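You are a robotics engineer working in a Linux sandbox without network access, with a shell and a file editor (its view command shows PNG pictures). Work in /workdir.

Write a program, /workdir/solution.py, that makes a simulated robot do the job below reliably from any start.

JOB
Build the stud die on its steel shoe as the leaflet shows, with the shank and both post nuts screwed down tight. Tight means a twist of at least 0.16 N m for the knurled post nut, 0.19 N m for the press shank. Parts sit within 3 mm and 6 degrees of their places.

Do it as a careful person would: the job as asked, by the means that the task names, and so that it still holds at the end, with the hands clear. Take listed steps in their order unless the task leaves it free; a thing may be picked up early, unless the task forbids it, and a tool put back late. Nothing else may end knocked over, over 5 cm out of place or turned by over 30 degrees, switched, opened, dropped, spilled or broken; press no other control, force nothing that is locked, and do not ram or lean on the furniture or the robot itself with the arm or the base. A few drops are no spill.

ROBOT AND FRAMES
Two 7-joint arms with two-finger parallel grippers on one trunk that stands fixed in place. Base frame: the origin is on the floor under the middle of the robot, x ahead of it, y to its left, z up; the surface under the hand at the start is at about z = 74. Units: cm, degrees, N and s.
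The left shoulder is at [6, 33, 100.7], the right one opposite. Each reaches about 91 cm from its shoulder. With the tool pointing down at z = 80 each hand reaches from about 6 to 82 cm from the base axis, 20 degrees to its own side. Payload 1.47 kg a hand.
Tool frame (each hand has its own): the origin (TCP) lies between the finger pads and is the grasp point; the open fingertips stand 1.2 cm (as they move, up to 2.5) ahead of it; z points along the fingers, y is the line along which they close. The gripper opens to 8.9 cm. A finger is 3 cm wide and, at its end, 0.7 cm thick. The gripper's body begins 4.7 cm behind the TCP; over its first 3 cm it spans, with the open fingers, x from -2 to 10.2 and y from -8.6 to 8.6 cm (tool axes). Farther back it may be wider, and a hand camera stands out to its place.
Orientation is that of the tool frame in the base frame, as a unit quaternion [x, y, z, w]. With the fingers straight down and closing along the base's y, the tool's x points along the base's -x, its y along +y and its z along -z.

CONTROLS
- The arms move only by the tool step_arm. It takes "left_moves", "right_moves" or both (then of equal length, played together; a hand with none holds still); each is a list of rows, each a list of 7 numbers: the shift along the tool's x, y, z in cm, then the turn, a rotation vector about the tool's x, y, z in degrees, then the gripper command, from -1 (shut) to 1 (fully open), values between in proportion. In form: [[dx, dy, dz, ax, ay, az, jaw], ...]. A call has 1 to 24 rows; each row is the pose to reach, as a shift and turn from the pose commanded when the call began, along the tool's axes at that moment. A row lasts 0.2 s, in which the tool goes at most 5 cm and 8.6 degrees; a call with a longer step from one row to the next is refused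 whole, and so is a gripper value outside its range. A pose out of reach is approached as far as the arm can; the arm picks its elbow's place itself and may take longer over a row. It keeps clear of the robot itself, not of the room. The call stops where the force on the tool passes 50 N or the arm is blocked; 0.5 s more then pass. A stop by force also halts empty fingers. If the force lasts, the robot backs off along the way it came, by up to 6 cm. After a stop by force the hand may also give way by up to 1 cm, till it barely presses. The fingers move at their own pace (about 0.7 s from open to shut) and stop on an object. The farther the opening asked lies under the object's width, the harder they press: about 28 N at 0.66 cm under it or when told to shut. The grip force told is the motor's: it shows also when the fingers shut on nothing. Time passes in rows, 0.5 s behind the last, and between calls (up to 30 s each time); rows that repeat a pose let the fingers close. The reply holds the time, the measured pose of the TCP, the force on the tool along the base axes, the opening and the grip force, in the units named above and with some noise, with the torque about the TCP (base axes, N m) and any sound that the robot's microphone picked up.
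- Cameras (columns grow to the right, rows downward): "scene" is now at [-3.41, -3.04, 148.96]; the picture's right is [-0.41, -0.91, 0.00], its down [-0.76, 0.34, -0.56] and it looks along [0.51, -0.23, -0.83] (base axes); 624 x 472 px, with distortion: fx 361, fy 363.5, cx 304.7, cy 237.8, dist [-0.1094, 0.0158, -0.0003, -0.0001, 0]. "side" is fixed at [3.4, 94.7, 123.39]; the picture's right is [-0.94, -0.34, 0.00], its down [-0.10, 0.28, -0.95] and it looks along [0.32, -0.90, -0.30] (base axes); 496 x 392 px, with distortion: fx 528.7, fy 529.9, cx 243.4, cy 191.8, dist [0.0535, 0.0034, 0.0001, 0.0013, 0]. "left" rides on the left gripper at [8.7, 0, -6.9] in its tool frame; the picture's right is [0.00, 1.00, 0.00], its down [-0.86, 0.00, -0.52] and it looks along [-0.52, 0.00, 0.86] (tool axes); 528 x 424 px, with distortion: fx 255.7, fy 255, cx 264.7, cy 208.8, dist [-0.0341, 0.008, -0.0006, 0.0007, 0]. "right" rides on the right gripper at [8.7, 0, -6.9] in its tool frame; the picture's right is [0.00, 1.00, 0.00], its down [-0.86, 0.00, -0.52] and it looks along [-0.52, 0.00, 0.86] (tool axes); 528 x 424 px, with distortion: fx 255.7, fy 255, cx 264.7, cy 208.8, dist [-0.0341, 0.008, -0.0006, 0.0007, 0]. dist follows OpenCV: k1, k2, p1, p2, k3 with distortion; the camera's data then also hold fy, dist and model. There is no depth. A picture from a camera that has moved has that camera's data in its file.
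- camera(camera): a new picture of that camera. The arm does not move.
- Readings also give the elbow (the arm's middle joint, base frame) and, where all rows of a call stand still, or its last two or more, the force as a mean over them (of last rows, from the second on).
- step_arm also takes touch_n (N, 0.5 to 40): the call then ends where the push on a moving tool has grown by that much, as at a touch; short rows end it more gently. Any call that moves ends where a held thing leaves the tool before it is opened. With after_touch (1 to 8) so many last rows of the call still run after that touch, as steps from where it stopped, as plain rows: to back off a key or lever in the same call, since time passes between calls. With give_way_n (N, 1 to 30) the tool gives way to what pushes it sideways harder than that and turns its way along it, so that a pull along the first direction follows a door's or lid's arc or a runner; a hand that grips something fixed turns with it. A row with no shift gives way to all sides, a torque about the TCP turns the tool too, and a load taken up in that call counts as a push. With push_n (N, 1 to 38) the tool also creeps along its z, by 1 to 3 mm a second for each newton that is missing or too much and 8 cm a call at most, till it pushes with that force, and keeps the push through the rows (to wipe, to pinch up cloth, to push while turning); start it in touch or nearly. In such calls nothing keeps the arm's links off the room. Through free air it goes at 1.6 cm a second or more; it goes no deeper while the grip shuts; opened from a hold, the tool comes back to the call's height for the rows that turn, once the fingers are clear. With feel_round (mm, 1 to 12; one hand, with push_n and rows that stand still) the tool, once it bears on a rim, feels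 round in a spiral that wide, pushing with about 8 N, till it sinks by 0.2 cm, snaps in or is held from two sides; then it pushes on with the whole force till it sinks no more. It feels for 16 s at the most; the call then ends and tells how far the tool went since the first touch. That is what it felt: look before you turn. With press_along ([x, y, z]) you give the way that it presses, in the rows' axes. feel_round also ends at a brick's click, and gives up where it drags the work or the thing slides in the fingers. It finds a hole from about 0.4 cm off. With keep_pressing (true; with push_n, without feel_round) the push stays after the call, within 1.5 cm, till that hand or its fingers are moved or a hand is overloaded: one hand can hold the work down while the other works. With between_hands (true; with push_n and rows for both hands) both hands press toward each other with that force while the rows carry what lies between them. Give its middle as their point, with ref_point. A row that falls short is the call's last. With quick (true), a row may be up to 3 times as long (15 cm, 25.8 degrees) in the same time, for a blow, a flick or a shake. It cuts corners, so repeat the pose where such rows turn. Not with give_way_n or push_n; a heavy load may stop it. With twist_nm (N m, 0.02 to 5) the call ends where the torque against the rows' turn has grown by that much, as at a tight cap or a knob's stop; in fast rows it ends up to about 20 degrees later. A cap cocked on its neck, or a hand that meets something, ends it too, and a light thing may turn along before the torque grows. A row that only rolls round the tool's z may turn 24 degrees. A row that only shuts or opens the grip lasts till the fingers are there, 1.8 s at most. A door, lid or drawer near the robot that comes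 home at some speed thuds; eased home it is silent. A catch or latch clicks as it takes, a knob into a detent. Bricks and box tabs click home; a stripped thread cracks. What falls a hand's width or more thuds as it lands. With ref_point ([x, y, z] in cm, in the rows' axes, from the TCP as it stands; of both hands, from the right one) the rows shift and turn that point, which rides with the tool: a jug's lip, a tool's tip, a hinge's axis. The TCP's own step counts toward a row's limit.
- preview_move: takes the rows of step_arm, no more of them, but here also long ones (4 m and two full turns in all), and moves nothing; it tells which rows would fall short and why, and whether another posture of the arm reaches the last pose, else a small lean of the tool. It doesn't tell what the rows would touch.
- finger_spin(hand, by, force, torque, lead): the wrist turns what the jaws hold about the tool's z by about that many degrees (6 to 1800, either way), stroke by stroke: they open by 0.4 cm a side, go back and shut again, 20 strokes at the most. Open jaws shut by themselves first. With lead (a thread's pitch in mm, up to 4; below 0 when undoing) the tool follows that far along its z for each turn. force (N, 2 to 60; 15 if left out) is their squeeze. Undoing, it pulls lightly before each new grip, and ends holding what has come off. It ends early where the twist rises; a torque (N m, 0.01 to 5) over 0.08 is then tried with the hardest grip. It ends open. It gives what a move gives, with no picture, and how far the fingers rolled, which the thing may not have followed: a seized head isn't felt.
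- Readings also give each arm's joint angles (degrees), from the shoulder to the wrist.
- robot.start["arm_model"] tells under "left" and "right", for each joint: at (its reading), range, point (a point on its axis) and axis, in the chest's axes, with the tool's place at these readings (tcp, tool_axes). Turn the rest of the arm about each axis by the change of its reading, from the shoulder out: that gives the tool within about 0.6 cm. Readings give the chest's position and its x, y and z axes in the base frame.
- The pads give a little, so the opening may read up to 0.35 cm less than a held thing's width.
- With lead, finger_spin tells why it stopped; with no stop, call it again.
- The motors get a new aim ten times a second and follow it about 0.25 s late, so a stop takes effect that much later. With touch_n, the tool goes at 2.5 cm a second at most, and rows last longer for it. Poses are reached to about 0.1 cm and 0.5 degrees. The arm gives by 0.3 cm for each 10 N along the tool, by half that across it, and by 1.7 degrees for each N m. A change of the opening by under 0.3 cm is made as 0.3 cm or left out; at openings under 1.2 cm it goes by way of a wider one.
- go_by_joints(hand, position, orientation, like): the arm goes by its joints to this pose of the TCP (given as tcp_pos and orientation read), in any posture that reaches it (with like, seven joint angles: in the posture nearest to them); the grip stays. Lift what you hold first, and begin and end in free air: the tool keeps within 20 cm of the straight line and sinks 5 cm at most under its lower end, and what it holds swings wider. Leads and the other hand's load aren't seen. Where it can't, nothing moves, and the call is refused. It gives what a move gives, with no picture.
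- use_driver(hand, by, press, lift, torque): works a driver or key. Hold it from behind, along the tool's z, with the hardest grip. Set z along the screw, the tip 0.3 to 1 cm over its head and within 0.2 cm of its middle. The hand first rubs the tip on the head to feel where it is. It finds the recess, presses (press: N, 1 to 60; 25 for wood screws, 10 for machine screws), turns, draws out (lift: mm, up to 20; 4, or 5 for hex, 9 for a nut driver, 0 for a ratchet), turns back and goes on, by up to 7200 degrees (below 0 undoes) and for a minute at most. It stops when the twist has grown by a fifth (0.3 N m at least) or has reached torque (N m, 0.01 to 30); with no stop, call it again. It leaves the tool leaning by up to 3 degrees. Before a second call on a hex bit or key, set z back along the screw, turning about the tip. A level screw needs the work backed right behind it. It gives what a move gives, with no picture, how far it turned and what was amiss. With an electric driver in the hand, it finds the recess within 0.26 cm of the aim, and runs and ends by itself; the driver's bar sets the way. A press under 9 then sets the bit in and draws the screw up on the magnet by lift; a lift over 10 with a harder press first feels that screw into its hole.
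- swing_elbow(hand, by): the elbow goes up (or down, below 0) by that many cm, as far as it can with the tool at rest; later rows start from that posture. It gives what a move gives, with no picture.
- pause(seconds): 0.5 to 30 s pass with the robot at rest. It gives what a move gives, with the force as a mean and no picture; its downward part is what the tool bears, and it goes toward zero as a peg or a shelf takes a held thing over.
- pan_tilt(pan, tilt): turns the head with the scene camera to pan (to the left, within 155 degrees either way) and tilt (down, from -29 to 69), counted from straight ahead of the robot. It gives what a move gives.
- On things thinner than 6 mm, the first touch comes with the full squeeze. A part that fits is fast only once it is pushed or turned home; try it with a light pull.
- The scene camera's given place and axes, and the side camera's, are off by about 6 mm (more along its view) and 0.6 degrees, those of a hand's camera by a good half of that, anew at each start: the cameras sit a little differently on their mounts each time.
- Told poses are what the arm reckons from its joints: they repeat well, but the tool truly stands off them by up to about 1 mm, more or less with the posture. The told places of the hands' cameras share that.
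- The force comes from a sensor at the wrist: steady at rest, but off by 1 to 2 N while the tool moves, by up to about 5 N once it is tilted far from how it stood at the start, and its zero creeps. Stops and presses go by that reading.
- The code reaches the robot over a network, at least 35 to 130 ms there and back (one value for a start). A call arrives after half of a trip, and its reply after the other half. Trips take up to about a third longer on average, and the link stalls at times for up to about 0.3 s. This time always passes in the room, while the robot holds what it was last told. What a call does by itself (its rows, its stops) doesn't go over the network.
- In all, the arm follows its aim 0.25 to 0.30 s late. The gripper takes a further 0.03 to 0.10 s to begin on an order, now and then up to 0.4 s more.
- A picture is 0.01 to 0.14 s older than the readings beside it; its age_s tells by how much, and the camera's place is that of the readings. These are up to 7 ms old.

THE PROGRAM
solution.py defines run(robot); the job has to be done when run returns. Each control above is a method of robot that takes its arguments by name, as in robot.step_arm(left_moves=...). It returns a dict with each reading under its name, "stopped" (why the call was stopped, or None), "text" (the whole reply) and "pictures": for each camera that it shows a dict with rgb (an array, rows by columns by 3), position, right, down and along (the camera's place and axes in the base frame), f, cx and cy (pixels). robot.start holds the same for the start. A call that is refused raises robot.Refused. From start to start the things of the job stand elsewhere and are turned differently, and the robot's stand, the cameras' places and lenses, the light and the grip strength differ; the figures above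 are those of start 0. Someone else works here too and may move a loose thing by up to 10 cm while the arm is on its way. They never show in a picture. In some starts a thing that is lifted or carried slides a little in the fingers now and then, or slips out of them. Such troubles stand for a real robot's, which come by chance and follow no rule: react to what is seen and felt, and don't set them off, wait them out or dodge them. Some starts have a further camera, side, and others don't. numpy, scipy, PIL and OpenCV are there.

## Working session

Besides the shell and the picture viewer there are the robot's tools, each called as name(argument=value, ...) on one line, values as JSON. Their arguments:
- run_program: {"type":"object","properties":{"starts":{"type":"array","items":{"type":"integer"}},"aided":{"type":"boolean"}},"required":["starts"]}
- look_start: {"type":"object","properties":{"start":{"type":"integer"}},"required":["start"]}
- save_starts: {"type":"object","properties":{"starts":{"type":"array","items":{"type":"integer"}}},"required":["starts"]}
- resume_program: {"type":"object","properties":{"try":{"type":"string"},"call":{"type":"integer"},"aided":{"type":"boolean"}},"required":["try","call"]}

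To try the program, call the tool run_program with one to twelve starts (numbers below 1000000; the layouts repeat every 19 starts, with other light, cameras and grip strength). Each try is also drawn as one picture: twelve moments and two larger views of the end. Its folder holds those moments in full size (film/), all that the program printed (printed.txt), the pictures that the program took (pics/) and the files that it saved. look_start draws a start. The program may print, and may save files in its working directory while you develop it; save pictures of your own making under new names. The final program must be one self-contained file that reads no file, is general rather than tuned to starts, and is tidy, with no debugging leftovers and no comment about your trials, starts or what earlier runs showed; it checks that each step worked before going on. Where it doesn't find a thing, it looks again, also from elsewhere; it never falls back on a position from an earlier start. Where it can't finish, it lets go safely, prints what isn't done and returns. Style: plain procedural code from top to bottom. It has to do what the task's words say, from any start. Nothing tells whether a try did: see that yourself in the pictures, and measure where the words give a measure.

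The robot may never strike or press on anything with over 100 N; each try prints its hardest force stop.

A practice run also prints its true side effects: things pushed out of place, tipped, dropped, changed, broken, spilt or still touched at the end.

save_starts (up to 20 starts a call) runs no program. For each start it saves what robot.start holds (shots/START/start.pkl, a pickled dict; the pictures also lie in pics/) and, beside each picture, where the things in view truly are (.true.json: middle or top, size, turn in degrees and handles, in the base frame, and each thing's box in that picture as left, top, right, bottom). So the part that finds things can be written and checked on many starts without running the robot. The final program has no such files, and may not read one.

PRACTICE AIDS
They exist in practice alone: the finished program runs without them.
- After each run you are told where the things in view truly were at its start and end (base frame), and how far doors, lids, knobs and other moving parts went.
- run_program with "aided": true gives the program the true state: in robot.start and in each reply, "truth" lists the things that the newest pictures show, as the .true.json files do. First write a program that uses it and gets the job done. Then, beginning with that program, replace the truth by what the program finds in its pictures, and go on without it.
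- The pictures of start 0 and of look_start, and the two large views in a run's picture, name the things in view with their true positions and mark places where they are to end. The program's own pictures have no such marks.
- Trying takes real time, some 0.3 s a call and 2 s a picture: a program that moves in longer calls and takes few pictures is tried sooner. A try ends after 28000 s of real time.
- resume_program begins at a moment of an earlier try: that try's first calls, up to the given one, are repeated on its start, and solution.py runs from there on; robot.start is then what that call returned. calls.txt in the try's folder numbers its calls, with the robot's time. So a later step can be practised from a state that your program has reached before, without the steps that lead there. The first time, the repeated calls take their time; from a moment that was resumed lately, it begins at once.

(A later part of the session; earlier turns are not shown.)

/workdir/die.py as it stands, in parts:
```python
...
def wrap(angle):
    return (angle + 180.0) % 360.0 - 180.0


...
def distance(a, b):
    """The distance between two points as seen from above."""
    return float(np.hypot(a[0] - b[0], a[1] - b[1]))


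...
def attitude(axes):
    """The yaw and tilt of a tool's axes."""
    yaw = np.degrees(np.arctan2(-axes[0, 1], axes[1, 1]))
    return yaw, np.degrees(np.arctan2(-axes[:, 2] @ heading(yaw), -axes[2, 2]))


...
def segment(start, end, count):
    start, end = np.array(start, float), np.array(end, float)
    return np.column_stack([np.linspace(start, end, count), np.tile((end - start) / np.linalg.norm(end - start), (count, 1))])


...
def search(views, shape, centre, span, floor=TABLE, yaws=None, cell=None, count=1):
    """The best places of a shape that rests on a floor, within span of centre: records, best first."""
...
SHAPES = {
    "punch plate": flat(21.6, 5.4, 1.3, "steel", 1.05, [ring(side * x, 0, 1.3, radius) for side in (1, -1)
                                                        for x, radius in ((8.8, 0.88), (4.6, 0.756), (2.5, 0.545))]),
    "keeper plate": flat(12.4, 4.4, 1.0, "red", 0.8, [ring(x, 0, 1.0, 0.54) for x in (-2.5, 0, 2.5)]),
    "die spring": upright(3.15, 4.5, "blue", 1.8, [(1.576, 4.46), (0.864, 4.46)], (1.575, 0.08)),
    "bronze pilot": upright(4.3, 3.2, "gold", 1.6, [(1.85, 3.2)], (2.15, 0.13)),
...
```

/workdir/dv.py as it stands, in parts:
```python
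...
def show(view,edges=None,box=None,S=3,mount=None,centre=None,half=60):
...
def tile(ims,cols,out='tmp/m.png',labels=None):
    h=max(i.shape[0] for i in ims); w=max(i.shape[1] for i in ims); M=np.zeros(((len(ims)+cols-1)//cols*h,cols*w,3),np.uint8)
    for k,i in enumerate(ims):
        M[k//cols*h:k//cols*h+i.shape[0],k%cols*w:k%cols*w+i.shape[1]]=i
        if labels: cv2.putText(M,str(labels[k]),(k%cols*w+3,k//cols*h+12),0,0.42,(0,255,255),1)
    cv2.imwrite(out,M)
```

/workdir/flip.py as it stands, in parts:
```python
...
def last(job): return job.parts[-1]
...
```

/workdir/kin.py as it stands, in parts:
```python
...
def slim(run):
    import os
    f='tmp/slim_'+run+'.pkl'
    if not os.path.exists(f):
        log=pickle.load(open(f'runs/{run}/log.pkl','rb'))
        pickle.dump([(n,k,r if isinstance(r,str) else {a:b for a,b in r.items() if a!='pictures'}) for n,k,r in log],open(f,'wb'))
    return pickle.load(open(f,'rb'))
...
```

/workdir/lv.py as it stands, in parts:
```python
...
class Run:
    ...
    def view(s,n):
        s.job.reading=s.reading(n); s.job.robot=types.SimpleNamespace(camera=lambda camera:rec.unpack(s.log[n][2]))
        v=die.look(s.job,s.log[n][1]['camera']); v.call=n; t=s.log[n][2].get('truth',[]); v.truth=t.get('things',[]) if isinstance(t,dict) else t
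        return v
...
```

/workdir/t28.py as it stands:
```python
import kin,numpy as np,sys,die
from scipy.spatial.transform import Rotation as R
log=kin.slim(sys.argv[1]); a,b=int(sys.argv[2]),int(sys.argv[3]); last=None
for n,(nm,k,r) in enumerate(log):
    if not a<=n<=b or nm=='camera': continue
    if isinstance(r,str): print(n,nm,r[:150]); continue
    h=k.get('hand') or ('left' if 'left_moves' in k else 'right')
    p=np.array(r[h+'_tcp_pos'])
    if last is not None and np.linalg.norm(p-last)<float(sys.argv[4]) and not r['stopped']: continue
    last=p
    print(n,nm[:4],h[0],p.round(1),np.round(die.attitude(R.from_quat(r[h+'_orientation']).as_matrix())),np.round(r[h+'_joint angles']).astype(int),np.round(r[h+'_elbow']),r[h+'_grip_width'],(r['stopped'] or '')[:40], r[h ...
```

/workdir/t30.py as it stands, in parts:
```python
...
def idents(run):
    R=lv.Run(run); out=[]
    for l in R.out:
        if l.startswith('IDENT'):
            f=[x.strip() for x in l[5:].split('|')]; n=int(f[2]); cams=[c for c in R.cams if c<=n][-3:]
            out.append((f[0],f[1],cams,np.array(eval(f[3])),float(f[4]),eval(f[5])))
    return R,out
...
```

```bash
cd /workdir; python t28.py 022_start87 94 104 0; echo; python t28.py 022_start87 728 738 0; echo;  python t28.py 022_start88 266 280 0; python - <<'E'
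import kin,numpy as np
log=kin.slim('022_start87'); print(log[0][2]['arm_model']['right']['range'])
import collections
for s in (86,87,88,89):
    log=kin.slim('022_start%d'%s); last=log[0][2]
    for n,(nm,k,r) in enumerate(log):
        if nm=='go_by_joints' and n>5:
            h=k['hand']; import die; from scipy.spatial.transform import Rotation as R
            y,t=die.attitude(R.from_quat(k['orientation']).as_matrix())
            print(s,n,h[0],np.round(last[h+'_joint angles']).astype(int),'tilt',round(t),'turn',round(k['like'][6]),'->',r[:20] if isinstance(r,str) else np.round(r[h+'_joint angles']).astype(int))
        if not isinstance(r,str) and nm!='camera': last=r
E
```

```text
95 step r [33.2 18.  81.4] [-149.    0.] [ 28  38  41 100 -30  53  50] [ 23. -20. 121.] 3.52  
96 step r [33.2 18.  76.7] [-149.    0.] [ 30  43  37 100 -33  48  52] [ 24. -19. 119.] 3.52  
97 step r [33.2 18.  76.8] [-149.    0.] [ 30  43  37 100 -33  48  52] [ 24. -19. 119.] 2.35  
98 step r [33.2 17.9 79.8] [-149.    0.] [ 28  40  40 100 -32  52  52] [ 24. -20. 121.] 2.35  
99 step r [32.8 18.  79.3] [2. 0.] [ 13  55  63  98 -55  63 -88] [ 30. -23. 116.] 2.35  
100 step r [32.9 18.  79.3] [2. 0.] [ 13  55  63  98 -55  63 -88] [ 30. -23. 116.] 2.35  
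101 step r [32.9 18.  76.8] [2. 0.] [ 15  57  60  98 -57  60 -87] [ 30. -22. 115.] 2.35 stopped in row 15 (right hand): the forc 
102 step r [32.9 18.  76.8] [2. 0.] [ 15  57  60  98 -57  60 -87] [ 30. -22. 115.] 3.67  
103 step r [32.9 18.  83.8] [2. 0.] [ 12  51  66  97 -50  67 -90] [ 28. -23. 117.] 3.67  
104 step r [31.2 18.  84.1] [-163.   46.] [ 92  22 -21 122 -73  30 120] [  7. -18. 126.] 3.67  

728 step l [25.1 18.1 86. ] [142.  -0.] [  9 -45  32 168  28  55 -22] [-12.  33. 125.] 8.83  
730 step l [25.1 18.  86. ] [32.  0.] [  30  -40    9  169    8   51 -116] [ -7.  40. 126.] 8.88  
732 step l [ 25.  18. 105.] [32.  0.] [  29  -48    6  142    5   86 -116] [-10.  41. 124.] 8.88  
733 step l [ 30.  52. 108.] [-141.    0.] [-42 -34   3 129   1  85  -1] [ -3.  25. 128.] 8.88  
734 step l [ 30.   52.  108.1] [-142.    0.] [-42 -34   3 129   1  85  -2] [ -3.  25. 128.] 8.83  
735 step r [24.8 13.7 86.5] [-73. -36.] [ 77  38  -2  81 -16  92 -27] [ 11. -11. 121.] 4.2  
736 step r [ 23.9  11.7 108. ] [-73. -36.] [ 78  31  -1  58 -19 122 -34] [ 10. -14. 123.] 4.2  
737 go_b r [ 21.9  12.8 110. ] [-60. -40.] [111  38 -49  57  -6 119 -60] [  2. -12. 122.] 4.2  
738 step r [ 22.1  13.1 108.9] [-60. -40.] [111  38 -49  59  -6 117 -58] [  2. -12. 122.] 4.2  

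266 go_b r [ 50.7 -56.  110. ] [160.  50.] [ 16 -32 -43 140 -42  17  22] [ -5. -40. 128.] 3.8  
267 step r [ 50.7 -55.9  84. ] [160.  50.] [ -8  21 -29 152 -27 -45  17] [ 20. -38. 126.] 3.8  
269 step r [ 50.9 -56.   81.6] [161.  50.] [-10  28 -28 150 -28 -50  18] [ 23. -39. 124.] 3.8  
270 step r [ 51.  -56.   77.1] [161.  50.] [-12  38 -25 146 -24 -57  17] [ 27. -40. 121.] 3.8  
271 step r [ 51.  -56.   77.1] [161.  50.] [-12  38 -25 146 -24 -57  17] [ 27. -40. 121.] 2.47  
272 step r [ 50.9 -56.   80.1] [161.  50.] [-11  31 -26 149 -26 -52  17] [ 24. -39. 123.] 2.47  
273 step r [ 51.  -56.  108.1] [161.  50.] [ -26   -6  -11  112 -152  -29  142] [  7. -35. 130.] 2.47  
274 go_by_joints it found no way there; nothing moved
275 step r [ 53.1 -47.3  85.2] [165. -18.] [  -9   68  -29   39 -156  -95  168] [ 34. -40. 107.] 2.47  
276 step r [ 52.9 -47.3  87.2] [165. -18.] [ -15   65   -7   38 -175  -95  176] [ 34. -41. 108.] 2.47  
277 go_by_joints it found no way there; nothing moved
278 step r [ 50.  -44.7  79.5] [-163.   50.] [-62  31  20 150 -56 -41  -7] [ 17. -49. 123.] 2.47  
279 step r [ 50.1 -44.7  77.1] [-163.   50.] [-60  36  18 148 -52 -43 -12] [ 18. -51. 121.] 2.47 stopped in row 15 (right hand): the forc 
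280 step r [ 50.1 -44.7  77.1] [-163.   50.] [-60  36  18 148 -52 -43 -12] [ 18. -51. 121.] 3.8  
[[-175.0, 175.0], [-116.0, 118.0], [-175.0, 175.0], [-3.0, 181.0], [-175.0, 175.0], [-95.0, 178.0], [-175.0, 175.0]]
86 63 r [-17   7  63  94  -6  82   5] tilt 0 turn -110 -> [  36    4    6   90    0   86 -110]
86 73 r [ 59  32 -10  58 -17 125 -36] tilt 50 turn 0 -> [ 17 -37  27 147  43  20 -32]
86 82 r [  54   39  -26   49 -164  -95   61] tilt 0 turn 0 -> [41  1  3 94  0 85  0]
86 89 l [  5 -41 -29 128 -19  89  21] tilt 50 turn -96 -> [  -8   14   32   90   38   98 -114]
86 103 r [ 34 -54 -48 120 -38 100  40] tilt 0 turn -110 -> [  46    1   -3   94    0   85 -110]
86 121 r [ 68 -13  -2 124 -53  73 103] tilt 50 turn -122 -> [  -7   37   50   64   16  116 -115]
86 218 r [ 78  31 -15  64 -29 102 -69] tilt 50 turn 0 -> [  4 -24  46 133  49  18 -37]
86 225 r [ 26 -18  27 138  29   9 -22] tilt 0 turn 110 -> [ 51  17   0  73   0  90 110]
86 235 l [-16 -35 -16 128  -9  86  10] tilt 50 turn -99 -> [ -10    3   17  101   41  104 -122]
86 268 r [ 79   2 -10 108 -53  68  99] tilt 50 turn -122 -> [   3   44   55   58   11  117 -111]
86 319 r [  4  30 -16  62  -9 127 -26] tilt 50 turn 0 -> [ 14 -37 -29 146 -45  21  33]
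86 326 r [ 15 -36 -32 148 -52  18  38] tilt 0 turn -110 -> [  -7    2   -8   92    0   85 -110]
86 372 r [ -20  -13  -20  124   49   68 -100] tilt 50 turn 122 -> [ 29  40 -50  61 -15 117 114]
86 416 r [ 52 -22 -45 120 -22  58  16] tilt 20 turn 0 -> [-14   2 -12 100   0  58   0]
86 562 r [  8  30  60  73 -25  91  15] tilt 0 turn -110 -> [  48   20    2   69    0   91 -110]
86 608 r [  -5   10  -33  102 -120  -54   94] tilt -40 turn 58 -> it found no way ther
86 611 r [   7   75  -78   49 -109  -96  175] tilt 50 turn -122 -> it found no way ther
87 46 r [-36 -48  15 136  11  91 -14] tilt 0 turn 59 -> [58 31  1 53  0 96 59]
87 81 r [ 96  -9 -25 123 -60  38  79] tilt 0 turn 0 -> [-11 -45   0 132   0  93   1]
87 107 r [ 93   4 -14 106 -52  64  95] tilt 50 turn 62 -> [124   8 -46 102 -47  66  93]
87 112 r [121   9 -44 104 -48  65  96] tilt 20 turn 0 -> [ 34 -61   1 145   1  76  -1]
87 274 r [ 56  32 -28  57  14  93 103] tilt 0 turn 0 -> [-11 -45   0 132   0  93   0]
87 276 l [-58 -35  14 129   8  86  -9] tilt 0 turn 110 -> [ 28 -14   3 110   1  84 109]
87 307 r [ 52  30 -20  59  10  92 105] tilt 0 turn 0 -> [-11 -45   0 132   0  93   0]
87 327 r [ 40 -48 -20 134 -15  92 129] tilt 0 turn 0 -> [  6 -43   0 131   0  92   0]
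87 345 r [  2 -34  11 129   6  85  53] tilt 50 turn -123 -> [  23   -3  -31  105   28  118 -140]
87 393 r [ 42  13 -28  84   6  85 116] tilt 50 turn -62 -> [ 33  -1 -35 109  52  71 -98]
87 407 r [ 38  26 -53  80  55 105  60] tilt 0 turn 110 -> [ 22  13  -4  79   1  88 109]
87 426 r [ 48  17 -24  89 -40  94 113] tilt 50 turn -92 -> [ -45   18   34   86   37   94 -109]
87 481 l [-19 -78   8 152  15  86 -18] tilt 0 turn 110 -> [ 27 -33   2 125   1  88 109]
87 532 r [ 74  37 -56  60  30  96 -15] tilt 0 turn 110 -> [ 42  29   0  55   0  96 110]
87 576 r [ 71  40 -43  57 -11 107 -71] tilt 42 turn 0 -> [-24 -26  31 134  28  28 -21]
87 583 r [ -5 -22  14 138  12  22  -9] tilt 0 turn 110 -> [ 12  13  -3  79   0  88 110]
87 601 r [14 12 -7 84  2 84 89] tilt 50 turn -93 -> [ -22   21    9   79   43   99 -111]
87 666 r [ 48  13 -34  84   8  84 105] tilt 0 turn 0 -> [-11 -45   0 132   0  93   0]
87 737 r [ 78  31  -1  58 -19 122 -34] tilt -40 turn -49 -> [111  38 -49  57  -6 119 -60]
87 740 r [112  35 -49  57  -8 122 -60] tilt 20 turn 0 -> [ 34 -61   1 145   0  76   0]
87 767 r [ 56  28 -65  77  25  90  94] tilt 0 turn 0 -> [-11 -45   0 132   0  93   0]
87 787 r [ 51  32 -21  57  11  94 105] tilt 0 turn 0 -> [-11 -45   0 132   0  93   0]
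87 813 l [-83 -41  30 128  19  89 -21] tilt 0 turn 110 -> [ 27 -14   3 110   1  84 110]
87 843 r [ 54  29 -19  61   9  92 105] tilt 0 turn 0 -> [-11 -45   0 132   0  93   0]
87 901 r [ 30  19  -5  74   2  87 109] tilt 50 turn -62 -> [-25   5  34 104  50  69 -96]
88 80 r [-98 -34  38 122  20  87 -21] tilt 0 turn -110 -> [  26    8    6   86   -1   86 -109]
88 105 r [ 93 -28 -42 132 -74  56  88] tilt -40 turn -118 -> [ 23  -5  25 110 -39  70 -91]
88 129 r [ -43  -16   61  117   64   82 -108] tilt 50 turn 122 -> [ 95  43 -55  59 -12 117 111]
88 169 r [ 61 -60 -38 136 -45  80  39] tilt 20 turn 0 -> [ -1  -5  -1 107   0  58   0]
88 223 r [ 62 -10 -60 110 -12  55   9] tilt 20 turn 0 -> [-24  12  -1  88   0  61   0]
88 266 r [ -1  11 -29  87   5  84 -10] tilt 50 turn -7 -> [ 16 -32 -43 140 -42  17  22]
88 274 r [ -26   -6  -11  112 -152  -29  142] tilt -40 turn 0 -> it found no way ther
88 277 r [ -15   65   -7   38 -175  -95  176] tilt 50 turn -31 -> it found no way ther
88 287 r [ -83  -29   52  112 -147  -70  146] tilt 20 turn 0 -> [ -3  -5   0 107   0  58   0]
88 351 r [ 59 -10 -58 110 -11  55   8] tilt 20 turn 0 -> [-24  12  -1  87   0  61   0]
88 417 r [ 83  12 -50  88   9  84  -6] tilt 0 turn 110 -> [ 40   8   0  85   0  87 110]
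88 433 r [ 62 -27 -22 141 -24  24  17] tilt 0 turn -110 -> [  36    8    4   85    0   86 -110]
88 442 l [ 26 -51 -39 127 -29  96  33] tilt 50 turn -104 -> [ -11   32   43   70   25  102 -108]
88 456 r [ 62 -60 -38 136 -45  81  40] tilt 20 turn 0 -> [ -1  -5  -1 107   0  58   0]
88 464 l [-85 -41  31 128  20  89 -23] tilt 20 turn 0 -> [36  4 14 98 -1 59  1]
88 598 r [-24 -12  10 135   8   6  -6] tilt 0 turn -110 -> [ -18   23    4   64   -2   92 -109]
88 606 r [ 10  26 -36  69  15  90 102] tilt 50 turn 0 -> [ 32 -19 -47 130 -42  15  31]
88 630 r [ 58  -9 -57 110 -10  55   7] tilt 20 turn 0 -> [-24  12  -1  88   0  61   0]
89 63 r [-13  20  71  87 -19  86  13] tilt 0 turn -110 -> [  43   10    3   84    0   87 -110]
89 125 r [  28    0    1  112   54   69 -101] tilt 50 turn 122 -> [ 81  34 -20  59 -29 121 123]
89 307 r [ -5  -6 -12 105  -1  81 121] tilt 50 turn -62 -> [ -5 -21 -31 126  42  67 -95]
89 339 r [   9   35  -52   62 -153  -95   52] tilt 0 turn 0 -> [-15  -6  -2 101   0  84   0]
89 355 r [ -6  -7  -8 106  -1  81 121] tilt 50 turn -62 -> [ -3 -22 -31 127  42  67 -95]
89 386 r [ 23 -31  -5 138 -53  84 108] tilt 50 turn -123 -> [ -78   11   41   93   28  116 -133]
89 402 r [-72 -10  51 104   7  82 104] tilt 0 turn 0 -> [-23  -6   6 101   1  84   0]
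89 467 r [ -8  39  54  55 -31  98  14] tilt 0 turn -110 -> [  19   29    2   56   -1   95 -110]
89 541 r [   6   30   20   59  -10   93 -115] tilt 50 turn 62 -> [ 73  13 -42  97 -44  65  91]
89 555 r [ 84 -46 -60 117 -51  74  36] tilt 20 turn 0 -> [-16   1 -10 100   0  58   0]
89 663 r [  18   -3   14  102    1   81 -110] tilt 50 turn 62 -> [ 28 -16  25 123 -46  69  97]
89 710 r [ -4  14 -11  81   3  85 108] tilt 50 turn -92 -> [ -56   25   28   77   36   96 -106]
```

```bash
cd /workdir; cat > t32.py <<'E'
import sys,t30,numpy as np,pickle,os,itertools
from dv import *
def load():
    D=[]
    for s in (86,87,88,89):
        R,I=t30.idents('022_start%d'%s)
        for l,k,cams,p,y,t in I:
            if k in sys.argv[1].split(','):
                t=[(np.array(c),v) for c,v in t.items() if distance(c,p)<3]
                D.append((s,l,k,[R.view(c) for c in cams],p,y,t[0] if t else None))
    return D
def side(shape,lanes,height,breadth,margin):
    half,r=shape.height/2,shape.width/2; z=height*r
    al=lambda sh,b,i:[segment((i-half,y,z),(half-i,y,z),int(5*shape.height)) for y in (sh*r+b)*np.array([1,-1])]
    ac=lambda x,sh:segment((x,-sh*r,z),(x,sh*r,z),int(10*r))
    edges=[l for lane in lanes for l in al(lane,0,.3)]+[ac(x,breadth) for x in (-half,half)]
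    around=al(1,margin,.1)+[ac(sg*(half+margin+.2),1) for sg in (1,-1)]
    return Record(edges=np.vstack(edges),face=np.vstack(al(.35,0,.4)),around=np.vstack(around),round=False,length=shape.height,width=shape.width,height=shape.width,tint=shape.tint,cell=.15,yaws=np.arange(0,180,10.))
D=load(); kind=sys.argv[1]
for lanes,h,b,m in [((0.5,1),1,.8,.45),((0.4,.85),1.8,.45,1.1),((1,),1,.8,.45),((1.05,),1.3,.8,.8),((1,),1.6,.7,1.0),((.9,),1.8,.5,1.1),((.25,),1.9,.5,1.5),((),1.9,.5,1.5),((),1.8,.6,1.5),((.25,.6),1.8,.6,1.5)]:
    T=side(SHAPES[kind],lanes,h,b,m); out=[];o2=[]
    for s,l,k,V,p,y,t in D:
        f=search(V,T,p,2.5)[0]
        if l=='lying': out.append('%.2f(%.1f,%d)'%(f.score,distance(f.position,t[0]),wrap(2*(f.yaw-y))/2))
        else: o2.append(f.score)
    print(lanes,h,b,m,' '.join(out),'| upright max %.2f'%max(o2))
E
python t32.py "bronze pilot"; python t32.py "stop collar"
```

```text
(0.5, 1) 1 0.8 0.45 0.27(0.5,89) 0.23(0.6,0) 0.32(0.4,1) | upright max 0.30
(0.4, 0.85) 1.8 0.45 1.1 0.35(0.6,-1) 0.35(0.4,0) 0.44(0.6,1) | upright max 0.31
(1,) 1 0.8 0.45 0.32(0.1,-1) 0.27(0.8,0) 0.36(0.4,1) | upright max 0.34
(1.05,) 1.3 0.8 0.8 0.31(0.4,-1) 0.26(0.5,0) 0.39(0.3,1) | upright max 0.41
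(1,) 1.6 0.7 1.0 0.34(0.5,-1) 0.28(0.2,0) 0.39(0.2,81) | upright max 0.37
(0.9,) 1.8 0.5 1.1 0.38(0.3,89) 0.39(0.2,0) 0.47(0.1,1) | upright max 0.37
(0.25,) 1.9 0.5 1.5 0.35(0.3,-1) 0.39(0.2,0) 0.48(0.4,1) | upright max 0.27
() 1.9 0.5 1.5 0.43(0.3,89) 0.49(0.2,0) 0.56(0.4,1) | upright max 0.38
() 1.8 0.6 1.5 0.42(0.3,-1) 0.46(0.2,0) 0.58(0.3,1) | upright max 0.37
(0.25, 0.6) 1.8 0.6 1.5 0.33(0.3,-1) 0.35(0.1,0) 0.45(0.4,1) | upright max 0.27
(0.5, 1) 1 0.8 0.45 0.42(0.2,2) 0.53(0.2,-6) 0.58(0.3,-3) | upright max 0.42
(0.4, 0.85) 1.8 0.45 1.1 0.60(0.4,2) 0.71(0.2,4) 0.73(0.2,-3) | upright max 0.58
(1,) 1 0.8 0.45 0.47(0.3,-88) 0.57(0.2,84) 0.60(0.3,-3) | upright max 0.49
(1.05,) 1.3 0.8 0.8 0.59(0.4,-88) 0.65(0.2,-86) 0.68(0.1,87) | upright max 0.56
(1,) 1.6 0.7 1.0 0.61(0.3,2) 0.71(0.2,4) 0.71(0.1,87) | upright max 0.63
(0.9,) 1.8 0.5 1.1 0.66(0.4,2) 0.73(0.2,4) 0.69(0.2,-3) | upright max 0.66
(0.25,) 1.9 0.5 1.5 0.65(0.3,2) 0.72(0.1,-6) 0.72(0.1,-3) | upright max 0.48
() 1.9 0.5 1.5 0.72(0.3,2) 0.76(0.1,4) 0.76(0.1,-3) | upright max 0.67
() 1.8 0.6 1.5 0.72(0.3,2) 0.75(0.0,4) 0.76(0.1,-3) | upright max 0.67
(0.25, 0.6) 1.8 0.6 1.5 0.65(0.2,2) 0.76(0.1,-6) 0.74(0.1,-3) | upright max 0.49
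```

```bash
cd /workdir; python - <<'E'
import re
s=open('t32.py').read()
a=s.index('for lanes,h,b,m in ['); b=s.index(']:\n',a)
s=s[:a]+'for lanes,h,b,m in [((0.25,),1.8,.45,1.1),((0.15,),1.8,.45,1.1),((0.35,),1.8,.45,1.1),((.6,),1.8,.45,1.1),((.75,),1.8,.45,1.1),((0.25,.9),1.8,.45,1.1),((),1.8,.45,1.1)'+s[b:]
s=s.replace("wrap(2*(f.yaw-y))/2))","wrap(2*(f.yaw-y))/2)+str([int(100*search([v],T,t[0],.6,yaws=[y])[0].score) for v in V])+'x%.2f'%search(V,T,p,2.5,yaws=y+np.arange(40,141,10.))[0].score)")
open('t32.py','w').write(s)
E
python t32.py "bronze pilot"; python t32.py "stop collar"
```

```text
(0.25,) 1.8 0.45 1.1 0.36(0.1,-1)[42, 29, 36]x0.27 0.40(0.1,0)[50, 48, 28]x0.14 0.51(0.6,1)[61, 53, 44]x0.28 | upright max 0.30
(0.15,) 1.8 0.45 1.1 0.36(0.1,-1)[41, 28, 38]x0.25 0.39(0.2,0)[45, 46, 25]x0.15 0.49(0.1,1)[56, 51, 45]x0.28 | upright max 0.30
(0.35,) 1.8 0.45 1.1 0.37(0.4,-1)[49, 26, 39]x0.29 0.39(0.2,0)[51, 51, 30]x0.21 0.54(0.6,1)[60, 55, 47]x0.29 | upright max 0.31
(0.6,) 1.8 0.45 1.1 0.42(0.4,89)[54, 31, 41]x0.41 0.39(0.4,0)[43, 49, 31]x0.26 0.51(0.1,1)[55, 48, 47]x0.37 | upright max 0.33
(0.75,) 1.8 0.45 1.1 0.44(0.3,89)[46, 33, 45]x0.44 0.38(0.1,0)[42, 44, 35]x0.34 0.49(0.1,1)[60, 50, 46]x0.47 | upright max 0.36
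(0.25, 0.9) 1.8 0.45 1.1 0.33(0.1,-1)[41, 30, 32]x0.26 0.36(0.2,0)[49, 45, 28]x0.17 0.43(0.6,1)[56, 41, 43]x0.27 | upright max 0.32
() 1.8 0.45 1.1 0.47(0.4,89)[52, 43, 43]x0.46 0.48(0.2,0)[49, 58, 44]x0.32 0.61(0.1,1)[68, 67, 48]x0.42 | upright max 0.41
(0.25,) 1.8 0.45 1.1 0.66(0.2,2)[80, 61, 77]x0.32 0.73(0.0,4)[80, 71, 82]x0.34 0.74(0.1,-3)[81, 82, 80]x0.35 | upright max 0.49
(0.15,) 1.8 0.45 1.1 0.67(0.1,2)[76, 59, 73]x0.31 0.74(0.3,4)[81, 73, 84]x0.34 0.76(0.1,-3)[78, 77, 82]x0.35 | upright max 0.49
(0.35,) 1.8 0.45 1.1 0.68(0.2,2)[83, 59, 75]x0.39 0.74(0.2,4)[83, 72, 82]x0.40 0.77(0.2,-3)[83, 83, 80]x0.37 | upright max 0.54
(0.6,) 1.8 0.45 1.1 0.67(0.1,2)[81, 56, 69]x0.46 0.80(0.1,4)[83, 74, 83]x0.49 0.76(0.1,-3)[80, 83, 80]x0.45 | upright max 0.63
(0.75,) 1.8 0.45 1.1 0.63(0.1,2)[82, 64, 72]x0.56 0.77(0.1,4)[84, 78, 81]x0.62 0.72(0.1,-3)[78, 76, 82]x0.57 | upright max 0.66
(0.25, 0.9) 1.8 0.45 1.1 0.61(0.4,2)[82, 61, 66]x0.39 0.70(0.2,4)[82, 69, 83]x0.44 0.70(0.2,-3)[72, 81, 83]x0.41 | upright max 0.52
() 1.8 0.45 1.1 0.72(0.1,2)[82, 67, 79]x0.65 0.81(0.1,4)[91, 79, 84]x0.72 0.79(0.2,-3)[82, 82, 84]x0.65 | upright max 0.72
```

```bash
cd /workdir; grep -A8 "KIND post nut" runs/022_start88/out.txt | cut -c1-220;  grep -A40 "KIND post nut" runs/022_start88/out.txt | grep -E "again|leads|truth|appraise" | cut -c1-420; python t28.py 022_start88 616 626 0; python - <<'E'
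import lv
from dv import *
R=lv.Run('022_start88'); c=[n for n in R.cams if n>616][0]; v=R.view(c); print(c,[(t['centre'],t['tilt']) for t in v.truth if 'nut' in t['name']])
tile([show(v,S=1.5)],1)
E
```

```text
KIND post nut 1379.3 616
  sight post nut right 0 0.0 150 0.0 0.94 1.0 [-0.06  0.05] 0.0
  down [-0.02 -0.04  0.07] None
  grip 0.0 [0.02 0.   2.64] [-0.3, -1.3, -0.3] [11.6, 52.6, -49.0, 92.7, 45.8, 56.7, -22.8]
FAILED post nut Trouble('the post nut was not gripped') ; looking again
(job,p),False)
                 ~~~~~~~~~~~~~^^^^^^^^^^^^^^^^^^^^^^^^^^^^^^^
  File "/workdir/die.py", line 1517, in move_on_table
    take(job, way)
FAILED post nut Trouble('the post nut was not gripped') ; looking again
  again [('plate', 90, 91), ('plate', 81, 81), ('spring', 80, 80), ('nut', 94, 94), ('collar', 79, 78), ('anvil', 80, 82), ('dowel', 81, 78), ('pin', 91, 92), ('pin', 91, 92), ('pin', 86, 86), ('punch', 75, 75), ('shank', 51, 58), ('punch', 72, 80), ('anvil', 87, 89), ('pin', 71, 66), ('dowel', 81, 82), ('pilot', 71, 91), ('collar', 50, 89), ('spring', 50, 88)]
  leads ['die spring', 'bronze pilot', 'post nut', 'stop collar', 'anvil', 'shank', 'headed dowel', 'nest pin', 'punch'] [([51.8, -44.1], 0.88), ([62.4, -48.5], 0.86), ([44.0, 16.3], 0.84), ([45.8, -1.5], 0.83), ([50.0, -5.9], 0.83), ([56.0, -7.7], 0.65), ([61.8, -7.5], 0.58), ([55.2, -50.5], 0.5), ([48.4, 0.7], 0.45), ([69.2, -29.9], 0.42), ([69.4, -26.5], 0.41), ([66.0, -28.5], 0.4), ([62.0, -48.1], 0.0), ([44.0, 1
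  appraise shank lying  [ 51.95 -43.81  74.  ] 20 0.53 0 [0.43, 0.36, 0.53]
  appraise die spring standing  [ 62.06 -48.07  74.  ] 0 0.91 0.93 [0.91, 0.37, 0.27]
  appraise stop collar standing  [44.12 16.02 74.  ] 0 0.91 0.82 [0.91, 0.46, 0.4]
  appraise punch lying  [46.55 -0.91 74.  ] 220 0.75 0 [0.28, 0.32, 0.75]
  appraise anvil standing  [50.05 -6.14 74.  ] 0 0.88 0.78 [0.88, 0.78, 0.42]
  appraise nest pin standing  [56.3  -7.99 74.  ] 0 0.72 0.47 [0.72, 0.57, 0.2]
  appraise headed dowel standing  [62.   -8.07 74.  ] 0 0.81 0.79 [0.81, 0.52, 0.17]
  appraise post nut standing  [ 56.08 -50.36  74.  ] 0 0.96 1.0 [0.96, 0.23, 0.12]
  appraise bronze pilot inverted askew [47.17 -1.98 74.6 ] 0 0.25 0.17 [0.24, 0.25, 0.1]
  appraise bronze pilot standing  [ 67.99 -28.2   74.  ] 0 0.83 0.98 [0.83, 0.59, 0.31]
  truth {}
616 step r [ 61.5 -49.8  85.5] [ 75. -40.] [  2  46 -47  88  67  90  44] [ 30. -36. 118.] 4.47  
617 step r [ 59.8 -59.7  83.7] [150.  -0.] [ 14  47 -53  91  40  64 -20] [ 30. -32. 118.] 4.08  
619 step r [ 59.7 -59.6  81.2] [150.   0.] [ 13  48 -51  92  42  60 -21] [ 30. -32. 118.] 4.08  
620 step r [ 59.7 -59.6  76.6] [150.   0.] [ 12  53 -49  93  46  57 -23] [ 32. -32. 116.] 4.08  
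621 step r [ 59.8 -59.6  76.8] [150.   0.] [ 12  53 -49  93  46  57 -23] [ 32. -32. 116.] 0.0  
622 step r [ 59.8 -59.6  76.8] [150.   0.] [ 12  53 -49  93  46  57 -23] [ 32. -32. 116.] 4.0  
623 step r [ 59.8 -59.6  80.7] [150.   0.] [ 13  49 -51  92  42  60 -21] [ 31. -32. 117.] 4.0  
624 step r [ 59.7 -59.6 105. ] [150.   0.] [  9  37 -58  67  31  91 -12] [ 26. -34. 122.] 4.0  
625 step r [ 41.3 -35.2 105. ] [177.  20.] [ 38 -49 -30 143 -31  64  26] [ -8. -47. 123.] 8.84  
618 []
```

View /workdir/tmp/m.png

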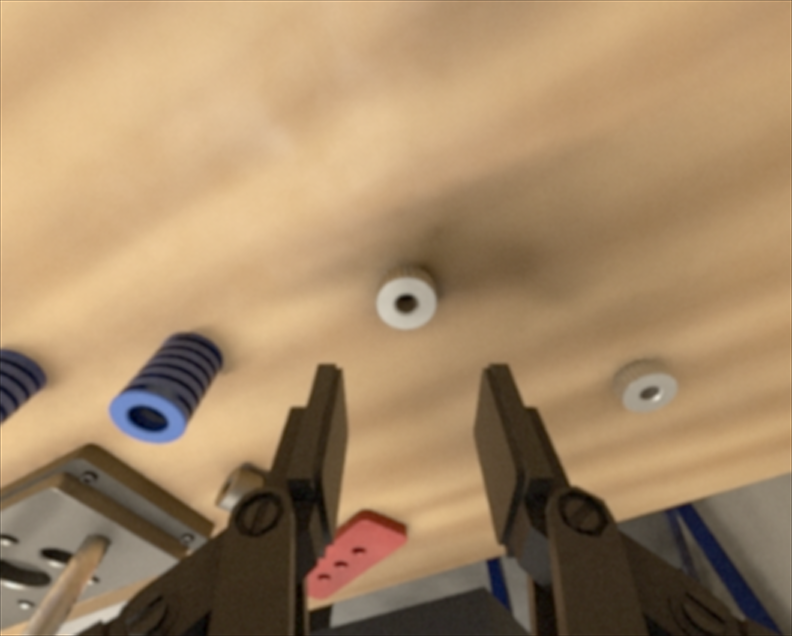

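```bash
cd /workdir; python t28.py 022_start86 497 505 0; python - <<'E'
import kin,numpy as np
log=kin.slim('022_start86')
for n in range(500,505):
    nm,k,r=log[n]
    t=r.get('truth',[]); t=t.get('things',[]) if isinstance(t,dict) else t
    print(n,len(k.get('right_moves',[])),r['stopped'],r['right_ft_force'],[l for l in r['text'].split('\n') if 'left the' in l or 'sound' in l][:2],[(x['centre'],x['tilt']) for x in t if x['name']=='punch'])
E
ls runs/022_start86 | head -20; python t30.py punch lying,standing 86,88 45 3
```

```text
497 step r [ 64.9 -20.5  83.8] [-107.   -0.] [ -4  34  19  93 -14  54 -52] [ 27. -33. 122.] 3.47  
498 step r [ 64.9 -20.5  83.8] [-108.   -0.] [ -4  34  19  93 -14  54 -52] [ 27. -33. 122.] 3.47  
500 step r [ 64.6 -20.1  81.2] [-110.   -0.] [ -3  36  18  94 -14  52 -48] [ 27. -32. 121.] 3.47  
501 step r [ 64.6 -20.1  76.7] [-110.   -0.] [ -2  41  17  95 -16  46 -48] [ 29. -32. 120.] 3.47  
502 step r [ 64.6 -20.2  76.7] [-110.    0.] [ -2  41  17  95 -15  46 -48] [ 29. -32. 120.] 2.16  
503 step r [ 64.5 -20.2  79.7] [-111.    0.] [ -2  38  18  95 -14  50 -48] [ 28. -32. 121.] 2.16  
504 step r [ 65.1 -21.9  82.7] [-68.  -0.] [-12  37  28  93 -20  55 -88] [ 27. -35. 121.] 0.0 stopped in row 8 (right hand): the held  [-0.9, 0.2, 0.3]
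505 step r [ 65.1 -21.9  86.7] [-68.  -0.] [-12  34  29  91 -18  60 -90] [ 26. -35. 122.] 0.0  
500 4 None [-1.0, -0.1, 0.0] [] [([64.6, -19.7, 74.9], 82), ([56.0, 8.0, 76.7], 0)]
501 11 None [-0.9, 0.1, 0.4] [] [([64.6, -19.7, 74.9], 82), ([56.0, 8.0, 76.7], 0)]
502 3 None [-0.9, -0.4, 0.5] [] [([64.7, -19.7, 74.9], 82), ([56.0, 8.0, 76.7], 0)]
503 7 None [-0.7, -0.3, -0.6] [] [([64.7, -19.7, 77.8], 82), ([56.0, 8.0, 76.7], 0)]
504 14 stopped in row 8 (right hand): the held thing left the tool; the commanded pose is now the measured one [-0.9, 0.2, 0.3] ['stopped in row 8 (right hand): the held thing left the tool; the commanded pose is now the measured one'] [([64.8, -20.7, 76.5], 2), ([56.0, 8.0, 76.7], 0)]
calls.txt
code.txt
film
film.png
log.pkl
out.txt
pics
printed.txt
solution.py
```

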